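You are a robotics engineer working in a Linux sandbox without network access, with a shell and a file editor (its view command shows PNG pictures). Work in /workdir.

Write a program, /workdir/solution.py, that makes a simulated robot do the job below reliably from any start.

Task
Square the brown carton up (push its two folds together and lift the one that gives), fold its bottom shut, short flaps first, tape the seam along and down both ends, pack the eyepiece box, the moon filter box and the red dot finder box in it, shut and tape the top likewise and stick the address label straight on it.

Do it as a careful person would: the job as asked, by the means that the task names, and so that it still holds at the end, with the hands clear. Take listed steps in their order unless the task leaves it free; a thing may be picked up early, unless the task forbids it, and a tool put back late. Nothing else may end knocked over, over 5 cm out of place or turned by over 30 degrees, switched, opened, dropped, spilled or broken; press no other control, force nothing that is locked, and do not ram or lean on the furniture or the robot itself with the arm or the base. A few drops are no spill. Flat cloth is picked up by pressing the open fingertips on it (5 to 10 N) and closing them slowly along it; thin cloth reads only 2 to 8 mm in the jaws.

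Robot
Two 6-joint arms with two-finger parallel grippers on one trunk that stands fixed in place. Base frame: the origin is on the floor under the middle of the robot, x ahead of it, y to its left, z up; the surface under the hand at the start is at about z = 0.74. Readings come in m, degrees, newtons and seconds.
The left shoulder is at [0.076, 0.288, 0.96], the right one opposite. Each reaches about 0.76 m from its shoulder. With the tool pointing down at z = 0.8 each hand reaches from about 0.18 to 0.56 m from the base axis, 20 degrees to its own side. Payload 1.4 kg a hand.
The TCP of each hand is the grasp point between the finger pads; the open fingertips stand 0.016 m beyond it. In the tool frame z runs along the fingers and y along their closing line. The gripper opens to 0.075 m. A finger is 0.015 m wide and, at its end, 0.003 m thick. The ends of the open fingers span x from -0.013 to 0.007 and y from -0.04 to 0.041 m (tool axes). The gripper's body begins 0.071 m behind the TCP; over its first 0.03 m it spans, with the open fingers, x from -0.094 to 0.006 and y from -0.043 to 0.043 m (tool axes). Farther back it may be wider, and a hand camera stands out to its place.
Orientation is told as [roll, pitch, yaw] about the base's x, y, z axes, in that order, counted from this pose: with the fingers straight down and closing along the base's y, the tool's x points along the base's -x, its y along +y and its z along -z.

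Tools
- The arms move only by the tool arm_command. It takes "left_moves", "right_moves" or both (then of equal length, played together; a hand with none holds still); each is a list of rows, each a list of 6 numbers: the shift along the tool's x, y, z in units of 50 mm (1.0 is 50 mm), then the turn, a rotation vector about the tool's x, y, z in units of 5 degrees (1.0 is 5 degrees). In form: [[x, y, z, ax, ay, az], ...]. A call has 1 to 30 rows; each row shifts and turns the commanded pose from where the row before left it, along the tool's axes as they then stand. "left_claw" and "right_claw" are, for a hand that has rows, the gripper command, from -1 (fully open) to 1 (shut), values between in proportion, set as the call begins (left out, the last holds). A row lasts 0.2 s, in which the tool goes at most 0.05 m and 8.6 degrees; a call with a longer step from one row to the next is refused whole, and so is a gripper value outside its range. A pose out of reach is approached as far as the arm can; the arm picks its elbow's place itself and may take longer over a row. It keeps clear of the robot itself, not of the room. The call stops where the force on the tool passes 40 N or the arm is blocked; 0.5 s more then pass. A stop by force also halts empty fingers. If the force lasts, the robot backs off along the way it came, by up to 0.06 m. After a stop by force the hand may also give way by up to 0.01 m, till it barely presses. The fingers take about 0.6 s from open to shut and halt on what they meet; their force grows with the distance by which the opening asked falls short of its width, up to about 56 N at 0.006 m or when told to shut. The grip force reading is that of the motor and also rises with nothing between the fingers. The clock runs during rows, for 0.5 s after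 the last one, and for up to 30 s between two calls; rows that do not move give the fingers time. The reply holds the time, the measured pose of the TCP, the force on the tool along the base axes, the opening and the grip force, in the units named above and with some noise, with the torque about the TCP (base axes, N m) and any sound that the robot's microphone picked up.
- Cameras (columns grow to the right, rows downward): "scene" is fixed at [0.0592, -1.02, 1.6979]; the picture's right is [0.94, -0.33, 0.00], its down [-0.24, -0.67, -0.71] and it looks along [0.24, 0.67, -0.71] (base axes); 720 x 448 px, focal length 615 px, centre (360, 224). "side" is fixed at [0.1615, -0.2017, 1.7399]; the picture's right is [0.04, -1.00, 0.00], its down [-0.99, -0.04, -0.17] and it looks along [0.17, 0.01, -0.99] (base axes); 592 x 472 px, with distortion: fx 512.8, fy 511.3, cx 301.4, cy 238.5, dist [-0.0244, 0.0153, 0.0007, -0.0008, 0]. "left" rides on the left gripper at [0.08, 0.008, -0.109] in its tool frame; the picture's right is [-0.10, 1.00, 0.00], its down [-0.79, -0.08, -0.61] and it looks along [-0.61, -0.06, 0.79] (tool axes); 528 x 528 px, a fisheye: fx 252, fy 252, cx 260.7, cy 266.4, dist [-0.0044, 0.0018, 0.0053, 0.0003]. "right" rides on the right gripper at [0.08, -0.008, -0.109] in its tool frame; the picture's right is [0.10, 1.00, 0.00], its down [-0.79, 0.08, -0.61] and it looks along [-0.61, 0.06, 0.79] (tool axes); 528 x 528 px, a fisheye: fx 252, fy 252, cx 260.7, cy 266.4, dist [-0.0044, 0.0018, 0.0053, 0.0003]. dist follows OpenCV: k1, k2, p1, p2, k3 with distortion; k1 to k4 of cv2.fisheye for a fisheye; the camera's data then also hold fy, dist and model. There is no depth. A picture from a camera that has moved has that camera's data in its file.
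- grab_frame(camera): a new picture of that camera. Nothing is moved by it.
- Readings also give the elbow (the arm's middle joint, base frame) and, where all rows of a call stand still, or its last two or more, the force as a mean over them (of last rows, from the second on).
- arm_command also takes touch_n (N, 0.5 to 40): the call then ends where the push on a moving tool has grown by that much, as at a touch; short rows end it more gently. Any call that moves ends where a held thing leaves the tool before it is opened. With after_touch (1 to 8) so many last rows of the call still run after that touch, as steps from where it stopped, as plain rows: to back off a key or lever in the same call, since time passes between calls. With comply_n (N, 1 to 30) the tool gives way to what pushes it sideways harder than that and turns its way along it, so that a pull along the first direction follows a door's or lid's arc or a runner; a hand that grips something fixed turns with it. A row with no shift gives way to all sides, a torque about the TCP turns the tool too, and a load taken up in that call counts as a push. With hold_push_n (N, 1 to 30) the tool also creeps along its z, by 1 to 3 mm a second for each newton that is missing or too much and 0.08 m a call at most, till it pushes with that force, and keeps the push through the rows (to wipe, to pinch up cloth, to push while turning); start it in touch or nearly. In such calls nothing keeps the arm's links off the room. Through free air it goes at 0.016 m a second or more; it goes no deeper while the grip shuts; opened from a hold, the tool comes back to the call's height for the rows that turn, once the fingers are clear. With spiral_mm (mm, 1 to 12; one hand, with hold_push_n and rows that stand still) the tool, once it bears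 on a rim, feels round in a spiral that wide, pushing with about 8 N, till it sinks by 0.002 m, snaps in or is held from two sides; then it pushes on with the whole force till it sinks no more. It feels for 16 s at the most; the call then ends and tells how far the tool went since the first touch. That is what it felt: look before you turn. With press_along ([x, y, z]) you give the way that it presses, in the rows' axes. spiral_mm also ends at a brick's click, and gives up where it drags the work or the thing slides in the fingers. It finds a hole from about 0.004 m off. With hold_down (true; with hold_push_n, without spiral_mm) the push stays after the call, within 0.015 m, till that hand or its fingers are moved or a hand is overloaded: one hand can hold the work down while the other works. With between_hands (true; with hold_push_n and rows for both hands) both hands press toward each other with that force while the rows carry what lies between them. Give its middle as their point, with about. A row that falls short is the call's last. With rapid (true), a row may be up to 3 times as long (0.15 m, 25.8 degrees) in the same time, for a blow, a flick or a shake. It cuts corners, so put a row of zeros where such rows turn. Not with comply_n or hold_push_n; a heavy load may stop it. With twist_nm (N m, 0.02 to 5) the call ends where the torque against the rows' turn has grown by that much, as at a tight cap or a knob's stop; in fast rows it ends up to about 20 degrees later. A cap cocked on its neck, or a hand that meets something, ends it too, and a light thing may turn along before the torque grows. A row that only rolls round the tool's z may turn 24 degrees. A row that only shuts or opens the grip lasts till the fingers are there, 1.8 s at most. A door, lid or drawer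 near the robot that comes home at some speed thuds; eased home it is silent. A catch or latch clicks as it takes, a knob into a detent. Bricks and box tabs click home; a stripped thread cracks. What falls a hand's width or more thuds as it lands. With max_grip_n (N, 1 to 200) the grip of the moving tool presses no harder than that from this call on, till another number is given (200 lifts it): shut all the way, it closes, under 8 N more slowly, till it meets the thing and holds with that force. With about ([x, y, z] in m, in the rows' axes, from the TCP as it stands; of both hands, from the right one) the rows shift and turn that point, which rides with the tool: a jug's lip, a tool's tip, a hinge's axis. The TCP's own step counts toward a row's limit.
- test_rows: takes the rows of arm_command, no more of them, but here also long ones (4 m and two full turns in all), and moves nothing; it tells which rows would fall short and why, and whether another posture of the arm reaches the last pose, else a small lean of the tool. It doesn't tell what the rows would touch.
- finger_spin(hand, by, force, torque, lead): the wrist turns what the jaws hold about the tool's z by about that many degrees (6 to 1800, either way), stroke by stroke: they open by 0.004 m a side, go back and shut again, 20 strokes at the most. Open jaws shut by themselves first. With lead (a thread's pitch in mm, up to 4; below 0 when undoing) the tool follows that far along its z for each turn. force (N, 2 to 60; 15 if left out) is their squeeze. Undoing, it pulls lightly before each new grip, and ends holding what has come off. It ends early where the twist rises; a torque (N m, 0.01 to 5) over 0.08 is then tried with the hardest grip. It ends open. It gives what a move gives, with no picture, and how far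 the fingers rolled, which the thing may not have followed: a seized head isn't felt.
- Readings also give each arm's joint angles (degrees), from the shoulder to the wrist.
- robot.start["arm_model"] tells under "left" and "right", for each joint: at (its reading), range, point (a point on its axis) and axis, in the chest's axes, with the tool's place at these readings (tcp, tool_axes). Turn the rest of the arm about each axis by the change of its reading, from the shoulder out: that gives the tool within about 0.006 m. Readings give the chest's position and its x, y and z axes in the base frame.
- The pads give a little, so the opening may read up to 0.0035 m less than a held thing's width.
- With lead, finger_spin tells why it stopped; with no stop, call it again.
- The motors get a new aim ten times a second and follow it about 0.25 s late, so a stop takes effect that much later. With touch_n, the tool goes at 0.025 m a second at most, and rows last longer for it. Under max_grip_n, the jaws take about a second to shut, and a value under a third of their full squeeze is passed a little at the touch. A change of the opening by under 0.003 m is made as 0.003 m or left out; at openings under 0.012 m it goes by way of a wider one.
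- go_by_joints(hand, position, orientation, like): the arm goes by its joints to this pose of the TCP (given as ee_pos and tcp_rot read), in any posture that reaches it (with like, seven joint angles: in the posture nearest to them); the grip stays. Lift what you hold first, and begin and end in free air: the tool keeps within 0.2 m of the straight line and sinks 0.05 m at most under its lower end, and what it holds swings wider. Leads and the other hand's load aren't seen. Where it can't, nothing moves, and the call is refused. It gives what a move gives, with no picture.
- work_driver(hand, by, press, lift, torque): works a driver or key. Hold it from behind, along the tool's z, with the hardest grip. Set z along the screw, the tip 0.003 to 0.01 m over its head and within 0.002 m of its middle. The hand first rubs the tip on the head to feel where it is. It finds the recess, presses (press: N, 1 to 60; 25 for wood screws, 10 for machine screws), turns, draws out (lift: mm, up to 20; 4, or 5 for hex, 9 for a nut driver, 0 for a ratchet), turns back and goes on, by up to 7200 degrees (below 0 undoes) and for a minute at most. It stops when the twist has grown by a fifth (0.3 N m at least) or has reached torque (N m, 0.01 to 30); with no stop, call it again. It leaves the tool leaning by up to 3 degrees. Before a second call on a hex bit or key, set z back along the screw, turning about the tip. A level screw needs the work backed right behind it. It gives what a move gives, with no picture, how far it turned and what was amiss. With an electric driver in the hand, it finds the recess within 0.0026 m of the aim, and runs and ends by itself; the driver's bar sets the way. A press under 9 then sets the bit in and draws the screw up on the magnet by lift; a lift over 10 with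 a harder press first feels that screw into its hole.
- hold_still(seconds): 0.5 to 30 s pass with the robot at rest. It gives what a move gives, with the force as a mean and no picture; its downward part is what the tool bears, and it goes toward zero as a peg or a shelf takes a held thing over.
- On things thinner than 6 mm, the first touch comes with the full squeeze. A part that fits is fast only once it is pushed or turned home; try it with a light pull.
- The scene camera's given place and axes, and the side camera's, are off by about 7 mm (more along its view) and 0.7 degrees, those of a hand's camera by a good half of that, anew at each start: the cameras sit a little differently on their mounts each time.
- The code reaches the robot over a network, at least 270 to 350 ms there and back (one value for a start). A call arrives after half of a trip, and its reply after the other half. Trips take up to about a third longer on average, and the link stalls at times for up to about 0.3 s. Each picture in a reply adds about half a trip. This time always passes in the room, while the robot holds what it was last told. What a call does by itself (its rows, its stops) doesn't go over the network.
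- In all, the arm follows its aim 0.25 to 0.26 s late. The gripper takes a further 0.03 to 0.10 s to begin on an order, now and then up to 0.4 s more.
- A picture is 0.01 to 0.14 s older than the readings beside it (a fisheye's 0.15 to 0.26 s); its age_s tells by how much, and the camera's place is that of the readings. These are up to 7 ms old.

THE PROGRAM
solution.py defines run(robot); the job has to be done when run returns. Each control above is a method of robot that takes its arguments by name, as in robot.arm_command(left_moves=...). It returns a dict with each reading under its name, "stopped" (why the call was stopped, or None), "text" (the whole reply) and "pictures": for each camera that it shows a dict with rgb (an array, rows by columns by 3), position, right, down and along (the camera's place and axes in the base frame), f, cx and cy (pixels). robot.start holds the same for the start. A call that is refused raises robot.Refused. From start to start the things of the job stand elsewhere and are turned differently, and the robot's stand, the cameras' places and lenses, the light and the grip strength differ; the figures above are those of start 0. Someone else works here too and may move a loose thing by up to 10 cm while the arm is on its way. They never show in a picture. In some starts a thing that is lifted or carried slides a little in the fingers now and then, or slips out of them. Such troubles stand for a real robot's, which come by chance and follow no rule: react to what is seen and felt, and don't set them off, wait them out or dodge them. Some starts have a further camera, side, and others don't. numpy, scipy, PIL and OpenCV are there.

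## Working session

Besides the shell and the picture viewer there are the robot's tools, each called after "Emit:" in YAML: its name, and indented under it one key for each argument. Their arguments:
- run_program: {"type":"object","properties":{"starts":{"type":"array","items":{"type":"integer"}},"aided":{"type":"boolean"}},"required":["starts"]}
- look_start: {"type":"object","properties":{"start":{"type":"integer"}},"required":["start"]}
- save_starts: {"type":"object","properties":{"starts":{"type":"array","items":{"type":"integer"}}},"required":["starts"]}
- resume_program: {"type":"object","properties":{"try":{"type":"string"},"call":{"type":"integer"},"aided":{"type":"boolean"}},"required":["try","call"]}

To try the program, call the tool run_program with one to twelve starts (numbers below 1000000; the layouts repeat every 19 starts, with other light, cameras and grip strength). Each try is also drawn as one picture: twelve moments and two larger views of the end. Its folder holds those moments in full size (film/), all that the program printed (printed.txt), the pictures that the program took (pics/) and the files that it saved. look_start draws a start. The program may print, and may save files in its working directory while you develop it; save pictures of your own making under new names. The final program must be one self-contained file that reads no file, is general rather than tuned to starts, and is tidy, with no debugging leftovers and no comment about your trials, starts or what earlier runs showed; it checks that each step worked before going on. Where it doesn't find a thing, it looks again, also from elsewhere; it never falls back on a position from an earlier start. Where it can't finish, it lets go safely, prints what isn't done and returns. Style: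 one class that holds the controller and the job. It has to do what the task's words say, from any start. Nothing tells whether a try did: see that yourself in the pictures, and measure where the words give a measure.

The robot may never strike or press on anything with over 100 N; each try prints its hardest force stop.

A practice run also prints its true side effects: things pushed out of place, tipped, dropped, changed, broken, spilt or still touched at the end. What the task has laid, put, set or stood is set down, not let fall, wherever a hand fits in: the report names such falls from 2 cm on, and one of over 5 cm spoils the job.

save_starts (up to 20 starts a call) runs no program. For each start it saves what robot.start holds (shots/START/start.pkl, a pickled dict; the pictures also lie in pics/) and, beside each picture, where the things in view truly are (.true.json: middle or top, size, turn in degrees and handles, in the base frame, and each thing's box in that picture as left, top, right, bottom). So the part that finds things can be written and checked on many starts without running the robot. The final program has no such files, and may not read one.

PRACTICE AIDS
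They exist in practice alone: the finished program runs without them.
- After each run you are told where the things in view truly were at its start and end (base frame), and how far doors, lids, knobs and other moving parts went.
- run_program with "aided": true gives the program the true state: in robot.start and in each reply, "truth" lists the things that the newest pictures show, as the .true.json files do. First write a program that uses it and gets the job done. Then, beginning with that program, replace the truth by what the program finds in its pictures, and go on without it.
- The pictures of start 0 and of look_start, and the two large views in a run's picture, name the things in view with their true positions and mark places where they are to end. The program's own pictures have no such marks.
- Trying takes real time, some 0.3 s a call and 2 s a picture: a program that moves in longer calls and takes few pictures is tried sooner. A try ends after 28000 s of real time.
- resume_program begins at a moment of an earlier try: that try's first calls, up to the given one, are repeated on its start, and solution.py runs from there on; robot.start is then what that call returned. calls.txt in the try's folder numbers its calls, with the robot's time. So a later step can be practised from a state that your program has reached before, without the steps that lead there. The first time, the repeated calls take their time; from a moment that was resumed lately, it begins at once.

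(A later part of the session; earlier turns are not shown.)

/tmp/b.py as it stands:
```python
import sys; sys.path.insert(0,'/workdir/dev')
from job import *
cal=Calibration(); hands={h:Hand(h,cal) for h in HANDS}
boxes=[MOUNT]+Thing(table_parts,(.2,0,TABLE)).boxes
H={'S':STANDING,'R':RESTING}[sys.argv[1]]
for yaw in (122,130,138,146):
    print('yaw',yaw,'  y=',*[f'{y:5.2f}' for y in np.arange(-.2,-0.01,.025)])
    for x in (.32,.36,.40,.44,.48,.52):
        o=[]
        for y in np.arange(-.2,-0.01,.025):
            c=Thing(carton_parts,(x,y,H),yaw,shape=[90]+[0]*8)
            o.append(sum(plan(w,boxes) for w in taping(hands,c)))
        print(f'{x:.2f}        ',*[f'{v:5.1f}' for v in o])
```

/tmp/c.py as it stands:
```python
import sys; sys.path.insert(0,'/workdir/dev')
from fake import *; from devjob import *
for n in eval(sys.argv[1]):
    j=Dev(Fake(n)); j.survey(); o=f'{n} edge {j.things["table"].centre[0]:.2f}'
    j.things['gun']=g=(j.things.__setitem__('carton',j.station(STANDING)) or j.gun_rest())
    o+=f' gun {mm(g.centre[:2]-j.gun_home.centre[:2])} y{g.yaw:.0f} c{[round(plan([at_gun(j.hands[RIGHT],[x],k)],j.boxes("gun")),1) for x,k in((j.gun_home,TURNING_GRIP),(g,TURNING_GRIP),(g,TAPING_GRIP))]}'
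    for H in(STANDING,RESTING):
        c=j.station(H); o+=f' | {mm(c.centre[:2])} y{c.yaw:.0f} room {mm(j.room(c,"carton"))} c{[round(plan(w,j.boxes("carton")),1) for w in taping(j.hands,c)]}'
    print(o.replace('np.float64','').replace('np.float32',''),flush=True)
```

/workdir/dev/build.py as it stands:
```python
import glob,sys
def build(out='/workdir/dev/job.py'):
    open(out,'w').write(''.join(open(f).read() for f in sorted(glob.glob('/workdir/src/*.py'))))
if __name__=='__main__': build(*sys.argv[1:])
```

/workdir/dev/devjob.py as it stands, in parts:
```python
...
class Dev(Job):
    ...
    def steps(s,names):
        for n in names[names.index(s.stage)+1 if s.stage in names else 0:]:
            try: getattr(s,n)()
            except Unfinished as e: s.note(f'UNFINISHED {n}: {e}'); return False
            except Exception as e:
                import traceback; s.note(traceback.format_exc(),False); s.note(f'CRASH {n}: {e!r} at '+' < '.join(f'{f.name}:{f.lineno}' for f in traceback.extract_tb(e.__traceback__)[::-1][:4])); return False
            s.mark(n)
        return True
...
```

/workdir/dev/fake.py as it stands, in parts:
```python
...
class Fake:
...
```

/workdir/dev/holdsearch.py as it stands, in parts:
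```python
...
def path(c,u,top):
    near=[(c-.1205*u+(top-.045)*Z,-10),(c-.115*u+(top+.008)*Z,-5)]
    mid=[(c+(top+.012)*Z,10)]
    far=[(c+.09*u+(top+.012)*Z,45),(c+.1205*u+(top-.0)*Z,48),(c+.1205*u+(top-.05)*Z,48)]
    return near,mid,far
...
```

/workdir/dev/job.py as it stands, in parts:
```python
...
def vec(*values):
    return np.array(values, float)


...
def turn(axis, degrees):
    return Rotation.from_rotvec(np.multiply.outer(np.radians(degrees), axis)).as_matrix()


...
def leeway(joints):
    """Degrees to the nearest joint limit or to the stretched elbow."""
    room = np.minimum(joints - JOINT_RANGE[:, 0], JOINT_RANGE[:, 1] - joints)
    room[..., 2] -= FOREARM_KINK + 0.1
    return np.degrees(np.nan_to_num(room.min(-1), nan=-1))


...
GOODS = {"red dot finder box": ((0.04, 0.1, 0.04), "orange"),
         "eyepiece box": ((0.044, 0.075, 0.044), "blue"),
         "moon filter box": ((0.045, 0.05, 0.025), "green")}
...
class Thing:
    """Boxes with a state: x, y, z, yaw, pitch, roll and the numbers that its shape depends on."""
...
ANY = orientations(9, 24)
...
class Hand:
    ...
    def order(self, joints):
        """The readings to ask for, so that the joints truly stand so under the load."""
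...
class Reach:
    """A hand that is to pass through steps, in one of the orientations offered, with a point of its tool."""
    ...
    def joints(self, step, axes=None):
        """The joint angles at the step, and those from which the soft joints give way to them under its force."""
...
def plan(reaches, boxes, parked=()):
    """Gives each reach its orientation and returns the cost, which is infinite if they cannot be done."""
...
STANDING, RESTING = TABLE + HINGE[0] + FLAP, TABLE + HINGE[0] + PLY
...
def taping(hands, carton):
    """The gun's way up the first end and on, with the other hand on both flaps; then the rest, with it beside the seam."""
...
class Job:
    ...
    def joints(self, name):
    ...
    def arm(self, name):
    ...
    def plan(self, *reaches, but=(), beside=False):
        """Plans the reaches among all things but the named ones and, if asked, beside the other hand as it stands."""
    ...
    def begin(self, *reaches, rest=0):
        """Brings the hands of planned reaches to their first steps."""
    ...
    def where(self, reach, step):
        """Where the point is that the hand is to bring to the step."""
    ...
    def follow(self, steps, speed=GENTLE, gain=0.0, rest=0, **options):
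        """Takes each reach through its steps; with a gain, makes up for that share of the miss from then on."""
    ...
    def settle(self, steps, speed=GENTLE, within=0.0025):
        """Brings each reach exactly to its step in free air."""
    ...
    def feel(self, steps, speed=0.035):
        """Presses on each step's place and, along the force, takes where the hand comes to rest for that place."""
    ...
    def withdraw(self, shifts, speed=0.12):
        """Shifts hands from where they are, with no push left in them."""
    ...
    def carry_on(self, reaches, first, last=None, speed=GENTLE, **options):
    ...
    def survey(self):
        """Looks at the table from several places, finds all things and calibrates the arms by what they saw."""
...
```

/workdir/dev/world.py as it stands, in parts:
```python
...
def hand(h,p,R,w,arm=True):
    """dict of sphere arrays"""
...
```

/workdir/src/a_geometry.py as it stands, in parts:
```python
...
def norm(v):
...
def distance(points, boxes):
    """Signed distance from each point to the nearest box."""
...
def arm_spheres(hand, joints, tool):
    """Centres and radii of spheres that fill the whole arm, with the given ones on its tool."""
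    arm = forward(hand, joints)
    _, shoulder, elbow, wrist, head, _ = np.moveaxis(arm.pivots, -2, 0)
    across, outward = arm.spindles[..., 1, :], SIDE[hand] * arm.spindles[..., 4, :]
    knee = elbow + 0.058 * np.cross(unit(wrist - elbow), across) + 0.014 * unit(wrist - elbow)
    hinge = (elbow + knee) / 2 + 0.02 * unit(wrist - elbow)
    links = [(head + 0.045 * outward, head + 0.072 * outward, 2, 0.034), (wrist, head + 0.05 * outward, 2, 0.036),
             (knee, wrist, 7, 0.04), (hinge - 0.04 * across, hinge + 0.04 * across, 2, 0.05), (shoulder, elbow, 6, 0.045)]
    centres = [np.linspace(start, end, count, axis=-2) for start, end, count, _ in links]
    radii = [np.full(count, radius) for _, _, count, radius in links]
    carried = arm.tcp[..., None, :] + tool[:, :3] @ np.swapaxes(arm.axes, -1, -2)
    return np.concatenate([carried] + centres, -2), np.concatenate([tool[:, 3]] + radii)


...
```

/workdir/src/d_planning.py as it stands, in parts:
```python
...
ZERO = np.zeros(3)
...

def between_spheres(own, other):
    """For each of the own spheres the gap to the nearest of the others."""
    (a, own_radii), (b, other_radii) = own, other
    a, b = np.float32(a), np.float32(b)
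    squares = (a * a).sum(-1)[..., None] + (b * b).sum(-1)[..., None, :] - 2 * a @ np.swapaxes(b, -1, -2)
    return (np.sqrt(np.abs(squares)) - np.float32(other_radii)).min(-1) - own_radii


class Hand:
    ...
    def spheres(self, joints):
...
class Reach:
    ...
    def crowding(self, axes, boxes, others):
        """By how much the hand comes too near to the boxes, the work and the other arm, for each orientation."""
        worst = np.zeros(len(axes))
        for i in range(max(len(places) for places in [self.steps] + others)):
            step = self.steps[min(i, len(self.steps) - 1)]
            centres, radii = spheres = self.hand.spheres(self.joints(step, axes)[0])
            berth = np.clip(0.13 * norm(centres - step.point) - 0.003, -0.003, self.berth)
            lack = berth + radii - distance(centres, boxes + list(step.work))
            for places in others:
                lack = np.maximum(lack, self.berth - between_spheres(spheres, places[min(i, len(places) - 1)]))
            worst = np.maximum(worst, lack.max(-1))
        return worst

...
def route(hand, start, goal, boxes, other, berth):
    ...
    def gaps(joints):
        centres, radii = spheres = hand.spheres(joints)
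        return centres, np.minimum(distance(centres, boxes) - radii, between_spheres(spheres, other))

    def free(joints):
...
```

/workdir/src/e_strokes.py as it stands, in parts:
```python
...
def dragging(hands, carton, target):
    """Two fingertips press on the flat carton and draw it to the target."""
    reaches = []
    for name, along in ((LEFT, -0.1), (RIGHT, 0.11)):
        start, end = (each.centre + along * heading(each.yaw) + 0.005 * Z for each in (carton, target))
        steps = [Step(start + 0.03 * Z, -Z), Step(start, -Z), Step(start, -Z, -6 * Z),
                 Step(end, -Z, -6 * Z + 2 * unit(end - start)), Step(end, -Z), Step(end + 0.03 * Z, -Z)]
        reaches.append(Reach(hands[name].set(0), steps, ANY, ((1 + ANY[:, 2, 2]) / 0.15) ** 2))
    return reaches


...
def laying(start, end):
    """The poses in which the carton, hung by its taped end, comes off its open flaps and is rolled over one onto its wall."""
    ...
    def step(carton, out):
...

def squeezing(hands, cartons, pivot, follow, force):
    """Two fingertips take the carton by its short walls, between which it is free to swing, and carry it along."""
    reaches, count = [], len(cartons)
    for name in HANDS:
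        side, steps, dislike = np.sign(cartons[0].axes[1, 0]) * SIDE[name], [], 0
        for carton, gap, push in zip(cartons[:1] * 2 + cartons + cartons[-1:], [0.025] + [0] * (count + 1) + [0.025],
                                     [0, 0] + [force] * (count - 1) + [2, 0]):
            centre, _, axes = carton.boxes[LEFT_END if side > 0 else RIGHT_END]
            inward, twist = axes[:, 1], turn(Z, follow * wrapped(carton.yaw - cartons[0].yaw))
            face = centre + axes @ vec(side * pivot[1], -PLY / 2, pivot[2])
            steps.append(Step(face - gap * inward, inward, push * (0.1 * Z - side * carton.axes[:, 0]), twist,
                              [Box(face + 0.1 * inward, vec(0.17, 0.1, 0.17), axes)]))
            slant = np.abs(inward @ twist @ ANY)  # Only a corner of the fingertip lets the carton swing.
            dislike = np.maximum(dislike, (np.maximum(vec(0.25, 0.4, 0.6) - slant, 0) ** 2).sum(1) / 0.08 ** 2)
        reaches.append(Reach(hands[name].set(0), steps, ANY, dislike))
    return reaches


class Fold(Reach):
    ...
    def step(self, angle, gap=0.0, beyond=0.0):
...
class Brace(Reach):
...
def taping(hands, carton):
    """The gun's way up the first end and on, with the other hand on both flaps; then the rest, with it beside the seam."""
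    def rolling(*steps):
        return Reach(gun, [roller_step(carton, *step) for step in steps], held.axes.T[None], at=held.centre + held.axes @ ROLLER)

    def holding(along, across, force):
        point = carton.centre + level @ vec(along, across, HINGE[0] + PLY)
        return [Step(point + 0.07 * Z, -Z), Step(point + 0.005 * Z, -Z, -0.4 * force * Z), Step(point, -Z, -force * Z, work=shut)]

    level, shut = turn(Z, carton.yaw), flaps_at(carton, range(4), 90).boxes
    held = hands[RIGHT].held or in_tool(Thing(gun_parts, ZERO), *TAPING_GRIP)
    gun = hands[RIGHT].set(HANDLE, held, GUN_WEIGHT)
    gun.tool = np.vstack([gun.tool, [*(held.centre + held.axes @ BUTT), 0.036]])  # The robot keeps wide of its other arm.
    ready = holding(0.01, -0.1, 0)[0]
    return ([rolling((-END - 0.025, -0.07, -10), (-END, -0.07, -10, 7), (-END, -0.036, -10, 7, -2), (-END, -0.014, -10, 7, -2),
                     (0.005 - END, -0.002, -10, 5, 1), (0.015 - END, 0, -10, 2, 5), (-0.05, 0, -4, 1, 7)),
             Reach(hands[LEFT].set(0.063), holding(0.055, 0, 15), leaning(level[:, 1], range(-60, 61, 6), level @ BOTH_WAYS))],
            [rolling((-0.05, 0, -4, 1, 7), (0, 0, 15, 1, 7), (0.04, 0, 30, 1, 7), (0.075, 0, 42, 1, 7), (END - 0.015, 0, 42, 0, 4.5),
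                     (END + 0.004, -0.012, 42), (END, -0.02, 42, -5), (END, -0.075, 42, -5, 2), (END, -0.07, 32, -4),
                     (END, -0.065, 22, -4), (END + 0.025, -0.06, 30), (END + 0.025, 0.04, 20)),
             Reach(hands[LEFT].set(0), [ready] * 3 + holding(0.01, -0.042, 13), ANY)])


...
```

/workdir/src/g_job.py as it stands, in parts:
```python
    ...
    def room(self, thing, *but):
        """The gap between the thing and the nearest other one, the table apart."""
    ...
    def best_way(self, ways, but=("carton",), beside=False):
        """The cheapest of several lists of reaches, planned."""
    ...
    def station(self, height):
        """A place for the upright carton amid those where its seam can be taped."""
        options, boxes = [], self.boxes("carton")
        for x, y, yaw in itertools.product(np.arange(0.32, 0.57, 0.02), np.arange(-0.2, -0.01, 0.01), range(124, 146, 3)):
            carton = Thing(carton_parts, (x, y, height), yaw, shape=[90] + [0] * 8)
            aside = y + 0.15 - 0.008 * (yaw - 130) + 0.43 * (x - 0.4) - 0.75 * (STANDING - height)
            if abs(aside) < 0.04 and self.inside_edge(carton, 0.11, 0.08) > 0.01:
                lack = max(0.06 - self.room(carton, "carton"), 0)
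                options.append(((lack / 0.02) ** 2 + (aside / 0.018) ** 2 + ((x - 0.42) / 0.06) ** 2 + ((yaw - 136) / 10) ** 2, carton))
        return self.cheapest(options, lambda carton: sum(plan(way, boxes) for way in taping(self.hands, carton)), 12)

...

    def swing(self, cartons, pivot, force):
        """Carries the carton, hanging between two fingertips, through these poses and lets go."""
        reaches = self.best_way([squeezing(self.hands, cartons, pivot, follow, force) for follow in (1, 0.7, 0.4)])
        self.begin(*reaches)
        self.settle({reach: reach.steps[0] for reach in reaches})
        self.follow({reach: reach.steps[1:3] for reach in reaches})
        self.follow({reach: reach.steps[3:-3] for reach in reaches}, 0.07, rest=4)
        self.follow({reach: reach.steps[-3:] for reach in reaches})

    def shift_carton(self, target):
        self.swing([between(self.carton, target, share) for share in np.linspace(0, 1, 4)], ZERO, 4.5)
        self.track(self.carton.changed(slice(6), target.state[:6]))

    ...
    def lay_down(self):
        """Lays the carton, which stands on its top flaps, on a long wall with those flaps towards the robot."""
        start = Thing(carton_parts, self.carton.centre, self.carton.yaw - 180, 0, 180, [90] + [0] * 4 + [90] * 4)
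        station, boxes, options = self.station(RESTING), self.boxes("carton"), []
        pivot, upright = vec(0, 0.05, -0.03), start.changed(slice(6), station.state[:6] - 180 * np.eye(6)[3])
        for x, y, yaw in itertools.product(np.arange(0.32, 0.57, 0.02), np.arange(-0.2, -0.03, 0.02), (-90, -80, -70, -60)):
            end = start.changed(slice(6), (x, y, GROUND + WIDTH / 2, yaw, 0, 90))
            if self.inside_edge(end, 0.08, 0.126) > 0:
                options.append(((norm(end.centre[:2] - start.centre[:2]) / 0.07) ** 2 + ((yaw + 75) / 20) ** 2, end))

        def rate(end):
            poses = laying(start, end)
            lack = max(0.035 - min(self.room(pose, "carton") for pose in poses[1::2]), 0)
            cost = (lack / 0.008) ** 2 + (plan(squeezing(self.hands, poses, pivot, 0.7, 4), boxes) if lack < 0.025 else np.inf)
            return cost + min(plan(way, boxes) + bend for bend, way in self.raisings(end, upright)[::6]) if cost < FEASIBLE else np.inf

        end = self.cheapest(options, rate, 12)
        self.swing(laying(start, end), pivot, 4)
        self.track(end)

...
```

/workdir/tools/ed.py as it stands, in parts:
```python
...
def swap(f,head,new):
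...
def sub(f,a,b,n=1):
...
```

```bash
cd /workdir; cat > /tmp/d.py <<'E'
import sys; sys.path.insert(0,'/workdir/dev')
from fake import *; from devjob import *
for n,(x,y,yaw,H) in((1,(.52,-.19,127,RESTING)),(1,(.48,-.16,130,RESTING)),(10,(.48,-.14,130,RESTING)),(10,(.43,-.16,127,RESTING)),(15,(.40,-.12,127,RESTING)),(0,(.44,-.13,130,RESTING)),(0,(.44,-.17,130,STANDING))):
    j=Dev(Fake(n)); j.survey(); c=Thing(carton_parts,(x,y,H),yaw,shape=[90]+[0]*8); B=j.boxes('carton','gun',*GOODS)
    (g1,h1),(g,h)=taping(j.hands,c)
    o=[]
    for boxes in (B,B[:1]):
        o.append([round(float(v),1) for v in(plan([g],boxes),plan([h],boxes),plan([g,h],boxes),g.cost,h.cost)])
    lev=turn(Z,yaw); r=[]
    for da,db in((.04,0),(.075,0),(.04,-.015),(.075,-.015),(-.04,-.015)):
        h2=Reach(h.hand,[s._replace(point=s.point+lev@vec(da,db,0)) for s in h.steps],ANY); r.append(round(float(plan([g,h2],B)),1))
    print(n,x,y,yaw,o,r,[round(float(leeway(g.hand.order(g.joints(s)[0])))) for s in g.steps],np.degrees(g.joints(g.steps[7])[0]).round())
E
python /tmp/d.py
```

```text
1 0.52 -0.19 127 [[1.6, 3.2, 18.6, 1.6, 17.1], [1.6, 3.2, 18.6, 1.6, 17.1]] [2.5, 1.7, 2.2, 1.7, inf] [42, 31, 21, 16, 17, 17, 16, 10, 11, 13, 13, 30] [ 54.  12. 146. -60. 113. -39.]
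1 0.48 -0.16 130 [[3.1, 0.2, 12.8, 3.1, 9.7], [3.1, 0.2, 12.8, 3.1, 9.7]] [3.3, 3.1, 3.3, 3.1, inf] [42, 25, 16, 13, 15, 15, 13, 8, 7, 8, 10, 27] [ 63.  10. 149. -60. 119. -38.]
10 0.48 -0.14 130 [[1.3, 0.2, 19.0, 1.3, 17.7], [1.3, 0.2, 19.0, 1.3, 17.7]] [1.5, 1.3, 1.5, 1.3, inf] [43, 26, 18, 16, 18, 18, 17, 12, 11, 11, 14, 30] [ 65.  13. 145. -59. 121. -38.]
10 0.43 -0.16 127 [[5.2, 0.0, 13.1, 5.2, 8.0], [5.2, 0.0, 13.1, 5.2, 8.0]] [5.2, 5.2, 5.2, 5.2, inf] [30, 16, 11, 11, 14, 14, 13, 7, 5, 4, 9, 24] [ 72.   9. 149. -58. 132. -36.]
15 0.4 -0.12 127 [[2.4, 0.0, 2.7, 2.4, 0.3], [2.4, 0.0, 2.7, 2.4, 0.3]] [2.4, 2.4, 2.4, 2.4, 15.9] [23, 15, 13, 16, 20, 21, 20, 15, 11, 9, 15, 28] [ 80.  14. 142. -54. 139. -34.]
0 0.44 -0.13 130 [[2.8, 0.0, 4.2, 2.8, 1.4], [2.8, 0.0, 3.8, 2.8, 1.0]] [2.8, 2.8, 2.8, 2.8, inf] [33, 20, 14, 14, 17, 17, 16, 11, 9, 8, 12, 27] [ 73.  12. 146. -58. 129. -36.]
0 0.44 -0.17 130 [[1.6, 0.1, 3.8, 1.6, 2.2], [1.6, 0.1, 3.8, 1.6, 2.2]] [1.6, 1.6, 1.6, 1.6, 28.0] [40, 33, 24, 20, 22, 22, 20, 10, 12, 14, 16, 39] [ 70. -11. 146. -36. 126. -37.]
```

```bash
cd /workdir; python - <<'E'
import sys; sys.path.insert(0,'tools')
from ed import *
sub('e_strokes.py',"holding(0.01, -0.042, 13)","holding(0.065, -0.05, 13)")
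sub('e_strokes.py',"holding(0.01, -0.1, 0)","holding(0.065, -0.1, 0)")
E
python dev/build.py;  python /tmp/b.py S > /tmp/S.txt & python /tmp/b.py R > /tmp/R.txt; wait; paste /tmp/S.txt /tmp/R.txt
```

```text
yaw 122   y= -0.20 -0.18 -0.15 -0.13 -0.10 -0.08 -0.05 -0.03	yaw 122   y= -0.20 -0.18 -0.15 -0.13 -0.10 -0.08 -0.05 -0.03
0.32           2.0   0.8   0.1   0.0   0.1   0.9   3.5  12.6	0.32           inf   inf   inf   7.6   7.7   inf   inf   inf
0.36           2.2   0.6   0.0   0.0   3.3  10.7  17.6  29.6	0.36           inf   inf   5.3   2.5   1.9   1.6   2.1   9.0
0.40           1.9   0.7   0.0   2.8  17.0  29.7   inf   inf	0.40           inf   inf   3.1   0.9   0.0   0.0   4.3  15.2
0.44           2.9   0.7   0.5   9.8   inf   inf   inf   inf	0.44           inf   3.6   1.5   1.4   2.6   5.5   9.1  26.0
0.48           5.2   2.5   2.6  14.8   inf   inf   inf   inf	0.48           6.5   3.1   9.3  18.1  23.8   inf   inf   inf
0.52           9.6   5.5   6.4  16.6   inf   inf   inf   inf	0.52           6.6   5.0  14.7   inf   inf   inf   inf   inf
yaw 130   y= -0.20 -0.18 -0.15 -0.13 -0.10 -0.08 -0.05 -0.03	yaw 130   y= -0.20 -0.18 -0.15 -0.13 -0.10 -0.08 -0.05 -0.03
0.32           6.0   2.8   1.3   0.3   0.0   0.0   0.0   0.0	0.32           inf   inf   inf   inf   4.9   3.3   2.5   2.1
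0.36           inf   3.2   1.1   0.2   0.0   0.0   0.0   0.8	0.36           inf   inf   inf   inf   3.1   0.8   0.1   0.0
0.40           inf   3.4   0.9   0.0   0.0   0.0   1.9   8.2	0.40           inf   inf   inf   4.6   1.9   0.3   0.0   0.0
0.44           7.0   2.7   0.9   0.0   0.0   1.4  11.3  27.2	0.44           inf   inf   4.9   2.3   0.6   0.0   0.0   0.0
0.48           7.9   3.4   1.5   0.6   0.2   4.6  23.1   inf	0.48           inf   6.6   2.5   0.7   0.0   0.0   0.1   1.3
0.52           8.4   5.8   2.9   2.3   0.8   5.8  29.1   inf	0.52           9.9   6.4   2.3   1.6   1.7   9.0  15.0  22.4
yaw 138   y= -0.20 -0.18 -0.15 -0.13 -0.10 -0.08 -0.05 -0.03	yaw 138   y= -0.20 -0.18 -0.15 -0.13 -0.10 -0.08 -0.05 -0.03
0.32           inf   inf   4.5   2.0   0.7   0.1   0.0   0.0	0.32           inf   inf   inf   inf   inf   5.2   2.1   0.4
0.36           inf   inf   5.4   2.5   0.6   0.0   0.0   0.0	0.36           inf   inf   inf   inf   inf   4.4   1.6   0.2
0.40           inf   inf   5.3   2.4   0.6   0.0   0.0   0.0	0.40           inf   inf   inf   inf   inf   2.9   0.8   0.0
0.44           inf   inf   4.7   1.7   0.3   0.0   0.0   0.0	0.44           inf   inf   inf   inf   3.7   1.2   0.1   0.0
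0.48           inf   7.5   4.1   1.3   0.1   0.0   0.0   0.0	0.48           inf   inf   inf   4.9   1.6   0.2   0.0   0.0
0.52          12.2   8.1   3.6   2.4   0.7   0.6   0.0   0.4	0.52           inf   inf   6.7   3.5   0.6   0.2   0.0   0.0
yaw 146   y= -0.20 -0.18 -0.15 -0.13 -0.10 -0.08 -0.05 -0.03	yaw 146   y= -0.20 -0.18 -0.15 -0.13 -0.10 -0.08 -0.05 -0.03
0.32           inf   inf   inf   inf   3.7   1.4   0.3   0.0	0.32           inf   inf   inf   inf   inf   inf   inf  13.9
0.36           inf   inf   inf   inf   4.6   2.0   0.3   0.0	0.36           inf   inf   inf   inf   inf   inf   inf   2.5
0.40           inf   inf   inf   inf   4.6   1.9   0.3   0.0	0.40           inf   inf   inf   inf   inf   inf   4.1   1.4
0.44           inf   inf   inf   inf   3.7   1.4   0.1   0.0	0.44           inf   inf   inf   inf   inf   inf   2.6   0.5
0.48           inf   inf   inf   5.2   2.5   0.5   0.0   0.0	0.48           inf   inf   inf   inf   inf   4.1   1.3   0.0
0.52           inf   inf   inf   inf   5.4   2.6   1.5   1.7	0.52           inf   inf   inf   inf   4.9   1.9   0.2   0.0
```

```bash
cd /workdir; python - <<'E'
import sys; sys.path.insert(0,'tools')
from ed import *
sub('g_job.py',"aside = y + 0.15 - 0.008 * (yaw - 130) + 0.43 * (x - 0.4) - 0.75 * (STANDING - height)","aside = y + 0.115 - 0.008 * (yaw - 130) + 0.25 * (x - 0.4) - 0.7 * (STANDING - height)")
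sub('g_job.py',"if abs(aside) < 0.04 and","if abs(aside) < 0.07 and")
sub('g_job.py',"(aside / 0.018) ** 2","(aside / 0.028) ** 2")
sub('g_job.py',"((yaw - 136) / 10) ** 2","((yaw - 129) / 10) ** 2")
sub('g_job.py',"range(124, 146, 3)","range(120, 142, 3)")
sub('g_job.py',"lack = max(0.06 - self.room(carton, \"carton\"), 0)","lack = max(0.07 - self.room(carton, \"carton\"), 0)")
sub('a_geometry.py',"    _, shoulder, elbow, wrist, head, _ =","    base, shoulder, elbow, wrist, head, _ =")
sub('a_geometry.py',"(shoulder, elbow, 6, 0.045)]","(shoulder, elbow, 6, 0.045),\n             (base - 0.045 * Z, base - 0.09 * Z, 2, 0.055)]")
sub('d_planning.py','''def between_spheres(own, other):''','''def clearance(spheres, boxes):
    """The gap from each of an arm's spheres to the boxes. The last eight, above the elbow, can only meet the other arm."""
    centres, radii = spheres
    gaps = distance(centres, boxes) - radii
    gaps[..., -8:] = 1
    return gaps


def between_spheres(own, other):''')
sub('d_planning.py','''            centres, radii = spheres = self.hand.spheres(self.joints(step, axes)[0])
            berth = np.clip(0.13 * norm(centres - step.point) - 0.003, -0.003, self.berth)
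            lack = berth + radii - distance(centres, boxes + list(step.work))
''','''            spheres = self.hand.spheres(self.joints(step, axes)[0])
            berth = np.clip(0.13 * norm(spheres[0] - step.point) - 0.003, -0.003, self.berth)
            lack = berth - clearance(spheres, boxes + list(step.work))
''')
sub('d_planning.py','''        centres, radii = spheres = hand.spheres(joints)
        return centres, np.minimum(distance(centres, boxes) - radii, between_spheres(spheres, other))
''','''        spheres = hand.spheres(joints)
        return spheres[0], np.minimum(clearance(spheres, boxes), between_spheres(spheres, other))
''')
swap('g_job.py','def swing','''
    def swing(self, cartons, pivot):
        """Carries the carton, between two fingertips, through these poses and lets go."""
        def span():
            return norm(np.subtract(*(self.where(reach, reach.steps[1]) for reach in reaches)))

        reaches = self.best_way([squeezing(self.hands, cartons, pivot, follow) for follow in (1, 0.7, 0.4)])
        self.begin(*reaches)
        self.settle({reach: reach.steps[0] for reach in reaches})
        self.carry_on(reaches, 1, 3)
        self.feel({reach: reach.steps[2] for reach in reaches})
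        held = span()
        for index in range(3, len(cartons) + 2):
            if not self.carry_on(reaches, index, index + 1, 0.07) or span() < held - 0.025:
                break
        self.follow({reach: [reach.steps[index]._replace(force=ZERO)] for reach in reaches})
        self.withdraw({reach.hand.name: -0.03 * reach.steps[index].way for reach in reaches})
''')
sub('g_job.py',", ZERO, 4.5)",", ZERO)")
sub('g_job.py',"pivot, 0.7, 4)","pivot, 0.7)")
sub('g_job.py',"self.swing(laying(start, end), pivot, 4)","self.swing(laying(start, end), pivot)")
sub('e_strokes.py',"def squeezing(hands, cartons, pivot, follow, force):","def squeezing(hands, cartons, pivot, follow):")
sub('e_strokes.py','''        for carton, gap, push in zip(cartons[:1] * 2 + cartons + cartons[-1:], [0.025] + [0] * (count + 1) + [0.025],
                                     [0, 0] + [force] * (count - 1) + [2, 0]):
''','''        for carton, gap, push in [(cartons[0], 0.025, 0), (cartons[0], 0, 0), *((each, 0, 6.5) for each in cartons), (cartons[-1], 0.025, 0)]:
''')
sub('e_strokes.py',"    reaches, count = [], len(cartons)\n","    reaches = []\n")
E
python dev/build.py; python /tmp/c.py "range(0,19,2)" > /tmp/S.txt & python /tmp/c.py "range(1,19,2)" > /tmp/R.txt; wait; cat /tmp/S.txt /tmp/R.txt | sort -n | cut -d'|' -f2- ; echo "060_start4 238" > dev/resume.txt
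```

```text
 420,-190 y120 room 52 c[(0.7), (0.1)] | 440,-150 y123 room 46 c[(0.1), (1.6)]
 460,-200 y120 room 46 c[(2.6), (0.1)] | 480,-190 y120 room 47 c[(1.8), (2.2)]
 400,-120 y129 room 65 c[(0.0), (0.0)] | 400,-100 y126 room 65 c[(0.0), (0.6)]
 420,-130 y129 room 64 c[(0.0), (0.0)] | 420,-100 y126 room 64 c[(0.0), (0.2)]
 420,-130 y129 room 90 c[(0.0), (0.0)] | 420,-80 y129 room 101 c[(0.0), (0.1)]
 420,-130 y129 room 69 c[(0.0), (0.0)] | 440,-130 y123 room 72 c[(0.0), (0.4)]
 420,-170 y123 room 54 c[(0.5), (0.0)] | 420,-150 y120 room 43 c[(0.0), (1.4)]
 520,-110 y135 room 96 c[(1.7), (0.0)] | 520,-80 y132 room 74 c[(0.2), (0.3)]
 420,-130 y129 room 96 c[(0.0), (0.0)] | 420,-80 y129 room 90 c[(0.0), (0.1)]
 420,-130 y129 room 73 c[(0.0), (0.0)] | 440,-130 y123 room 77 c[(0.0), (0.4)]
 420,-180 y123 room 63 c[(0.6), (0.3)] | 460,-150 y123 room 51 c[(0.2), (1.2)]
 460,-140 y129 room 103 c[(0.6), (0.0)] | 460,-90 y129 room 76 c[(0.0), (0.0)]
 420,-130 y129 room 85 c[(0.0), (0.0)] | 420,-80 y129 room 65 c[(0.0), (0.1)]
 420,-130 y129 room 107 c[(0.0), (0.0)] | 420,-80 y129 room 86 c[(0.0), (0.1)]
 360,-140 y126 room 57 c[(0.0), (0.2)] | 360,-90 y126 room 56 c[(0.2), (0.8)]
 380,-200 y120 room 48 c[(0.6), (1.0)] | 400,-150 y120 room 36 c[(0.0), (2.3)]
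 420,-130 y129 room 89 c[(0.0), (0.0)] | 420,-80 y129 room 101 c[(0.0), (0.1)]
 420,-130 y129 room 63 c[(0.0), (0.0)] | 420,-120 y123 room 66 c[(0.0), (0.5)]
 400,-120 y129 room 65 c[(0.0), (0.0)] | 400,-70 y129 room 64 c[(0.0), (0.0)]
```

Emit:
resume_program:
  try: "060_start4"
  call: 238
  aided: true

```text
start 4: the program ran to its end; ended at 519 s after 32 calls; force stops 0; side effects: none; picture: runs/061_start4/film.png
truly, at the start (base frame, m): brown carton middle [0.44, -0.12, 0.742], turned -90.0 degrees; eyepiece box middle [0.439, 0.325, 0.771], turned -99.0 degrees; brown carton inside top [0.395, -0.12, 0.818], turned -90.0 degrees; moon filter box middle [0.428, 0.256, 0.761], turned -99.0 degrees; red dot finder box middle [0.417, 0.187, 0.769], turned -99.0 degrees; address label middle [0.564, 0.16, 0.815], turned -90.0 degrees; brown carton left bottom flap middle [0.355, -0.09, 0.748], turned to 0.0 degrees (shut 90.0, open 0.0); brown carton front bottom flap middle [0.351, -0.12, 0.742], turned to 0.0 degrees (shut 90.0, open 0.0); goods board middle [0.428, 0.256, 0.744], turned -99.0 degrees; brown carton left wall middle [0.44, -0.09, 0.748], turned to 2.0 degrees (shut 90.0, open 0.0); brown carton back bottom flap middle [0.351, -0.27, 0.751], turned to 0.0 degrees (shut 90.0, open 0.0); brown carton right bottom flap middle [0.355, -0.3, 0.744], turned to -0.0 degrees (shut 90.0, open 0.0); brown carton back wall middle [0.44, -0.27, 0.751], turned to 178.0 degrees (shut 90.0, open 0.0); brown carton left top flap middle [0.525, -0.09, 0.748], turned to 0.0 degrees (shut 90.0, open 0.0); brown carton front top flap middle [0.529, -0.12, 0.742], turned to 0.0 degrees (shut 90.0, open 0.0); brown carton right wall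 middle [0.44, -0.3, 0.744], turned to 2.0 degrees (shut 90.0, open 0.0)
truly, at the end (base frame, m): brown carton middle [0.484, -0.031, 0.792], turned -52.0 degrees; eyepiece box middle [0.439, 0.325, 0.771], turned -99.0 degrees; moon filter box middle [0.428, 0.256, 0.761], turned -99.0 degrees; red dot finder box middle [0.417, 0.187, 0.769], turned -99.0 degrees; address label middle [0.564, 0.16, 0.815], turned -90.0 degrees; brown carton back top flap middle [0.369, -0.129, 0.885], turned to 1.1 degrees (shut 90.0, open 0.0); brown carton front top flap middle [0.485, -0.03, 0.881], turned to 1.3 degrees (shut 90.0, open 0.0); brown carton left top flap middle [0.361, 0.004, 0.879], turned to 1.1 degrees (shut 90.0, open 0.0); brown carton right top flap middle [0.493, -0.163, 0.879], turned to 0.0 degrees (shut 90.0, open 0.0); brown carton back wall middle [0.367, -0.131, 0.796], turned to 92.1 degrees (shut 90.0, open 0.0); brown carton right wall middle [0.491, -0.165, 0.794], turned to 87.9 degrees (shut 90.0, open 0.0); brown carton left wall middle [0.359, 0.003, 0.794], turned to 87.9 degrees (shut 90.0, open 0.0); brown carton back bottom flap middle [0.395, -0.108, 0.744], turned to 88.6 degrees (shut 90.0, open 0.0); brown carton right bottom flap middle [0.466, -0.136, 0.747], turned to 89.8 degrees (shut 90.0, open 0.0); red tape gun middle [0.445, -0.43, 0.769], turned 74.0 degrees; brown carton left bottom flap middle [0.382, -0.027, 0.747], turned to 89.8 degrees (shut 90.0, open 0.0)
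truly, parts that move: brown carton left bottom flap turns from 90 (shut) to 0 (open) degrees: 0 at the start, 0 to 90 on the way, 89.8 at the end; brown carton front bottom flap turns from 90 (shut) to 0 (open) degrees: 0 at the start, 0 to 90.3 on the way, 90.1 at the end; brown carton left wall turns from 90 (shut) to 0 (open) degrees: 2 at the start, 2 to 87.9 on the way, 87.9 at the end; brown carton back bottom flap turns from 90 (shut) to 0 (open) degrees: 0 at the start, 0 to 88.7 on the way, 88.6 at the end; brown carton right bottom flap turns from 90 (shut) to 0 (open) degrees: -0 at the start, -0 to 90 on the way, 89.8 at the end; brown carton back wall turns from 90 (shut) to 0 (open) degrees: 178 at the start, 92.1 to 178 on the way, 92.1 at the end; brown carton left top flap turns from 90 (shut) to 0 (open) degrees: 0 at the start, 0 to 1.2 on the way, 1.1 at the end; brown carton front top flap turns from 90 (shut) to 0 (open) degrees: 0 at the start, -6.4 to 2.6 on the way, 1.3 at the end
  track 257 sc60 at 388,-119,818 y-80 err -3,-1,-0 y1.1 W91/88 fl 0,0,0,0 {'lB': 90, 'fB': 90, 'bB': 89, 'rB': 90} guess -52,1,-0 y0
  track 270 sc60 at 424,-80,794 y128 err -1,1,0 y0.3 W92/88 fl 1,1,1,0 {'lB': 90, 'fB': 90, 'bB': 89, 'rB': 90} guess 4,0,0 y-1
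== 270 turn_over t=517 cpu=11 wall=68
```

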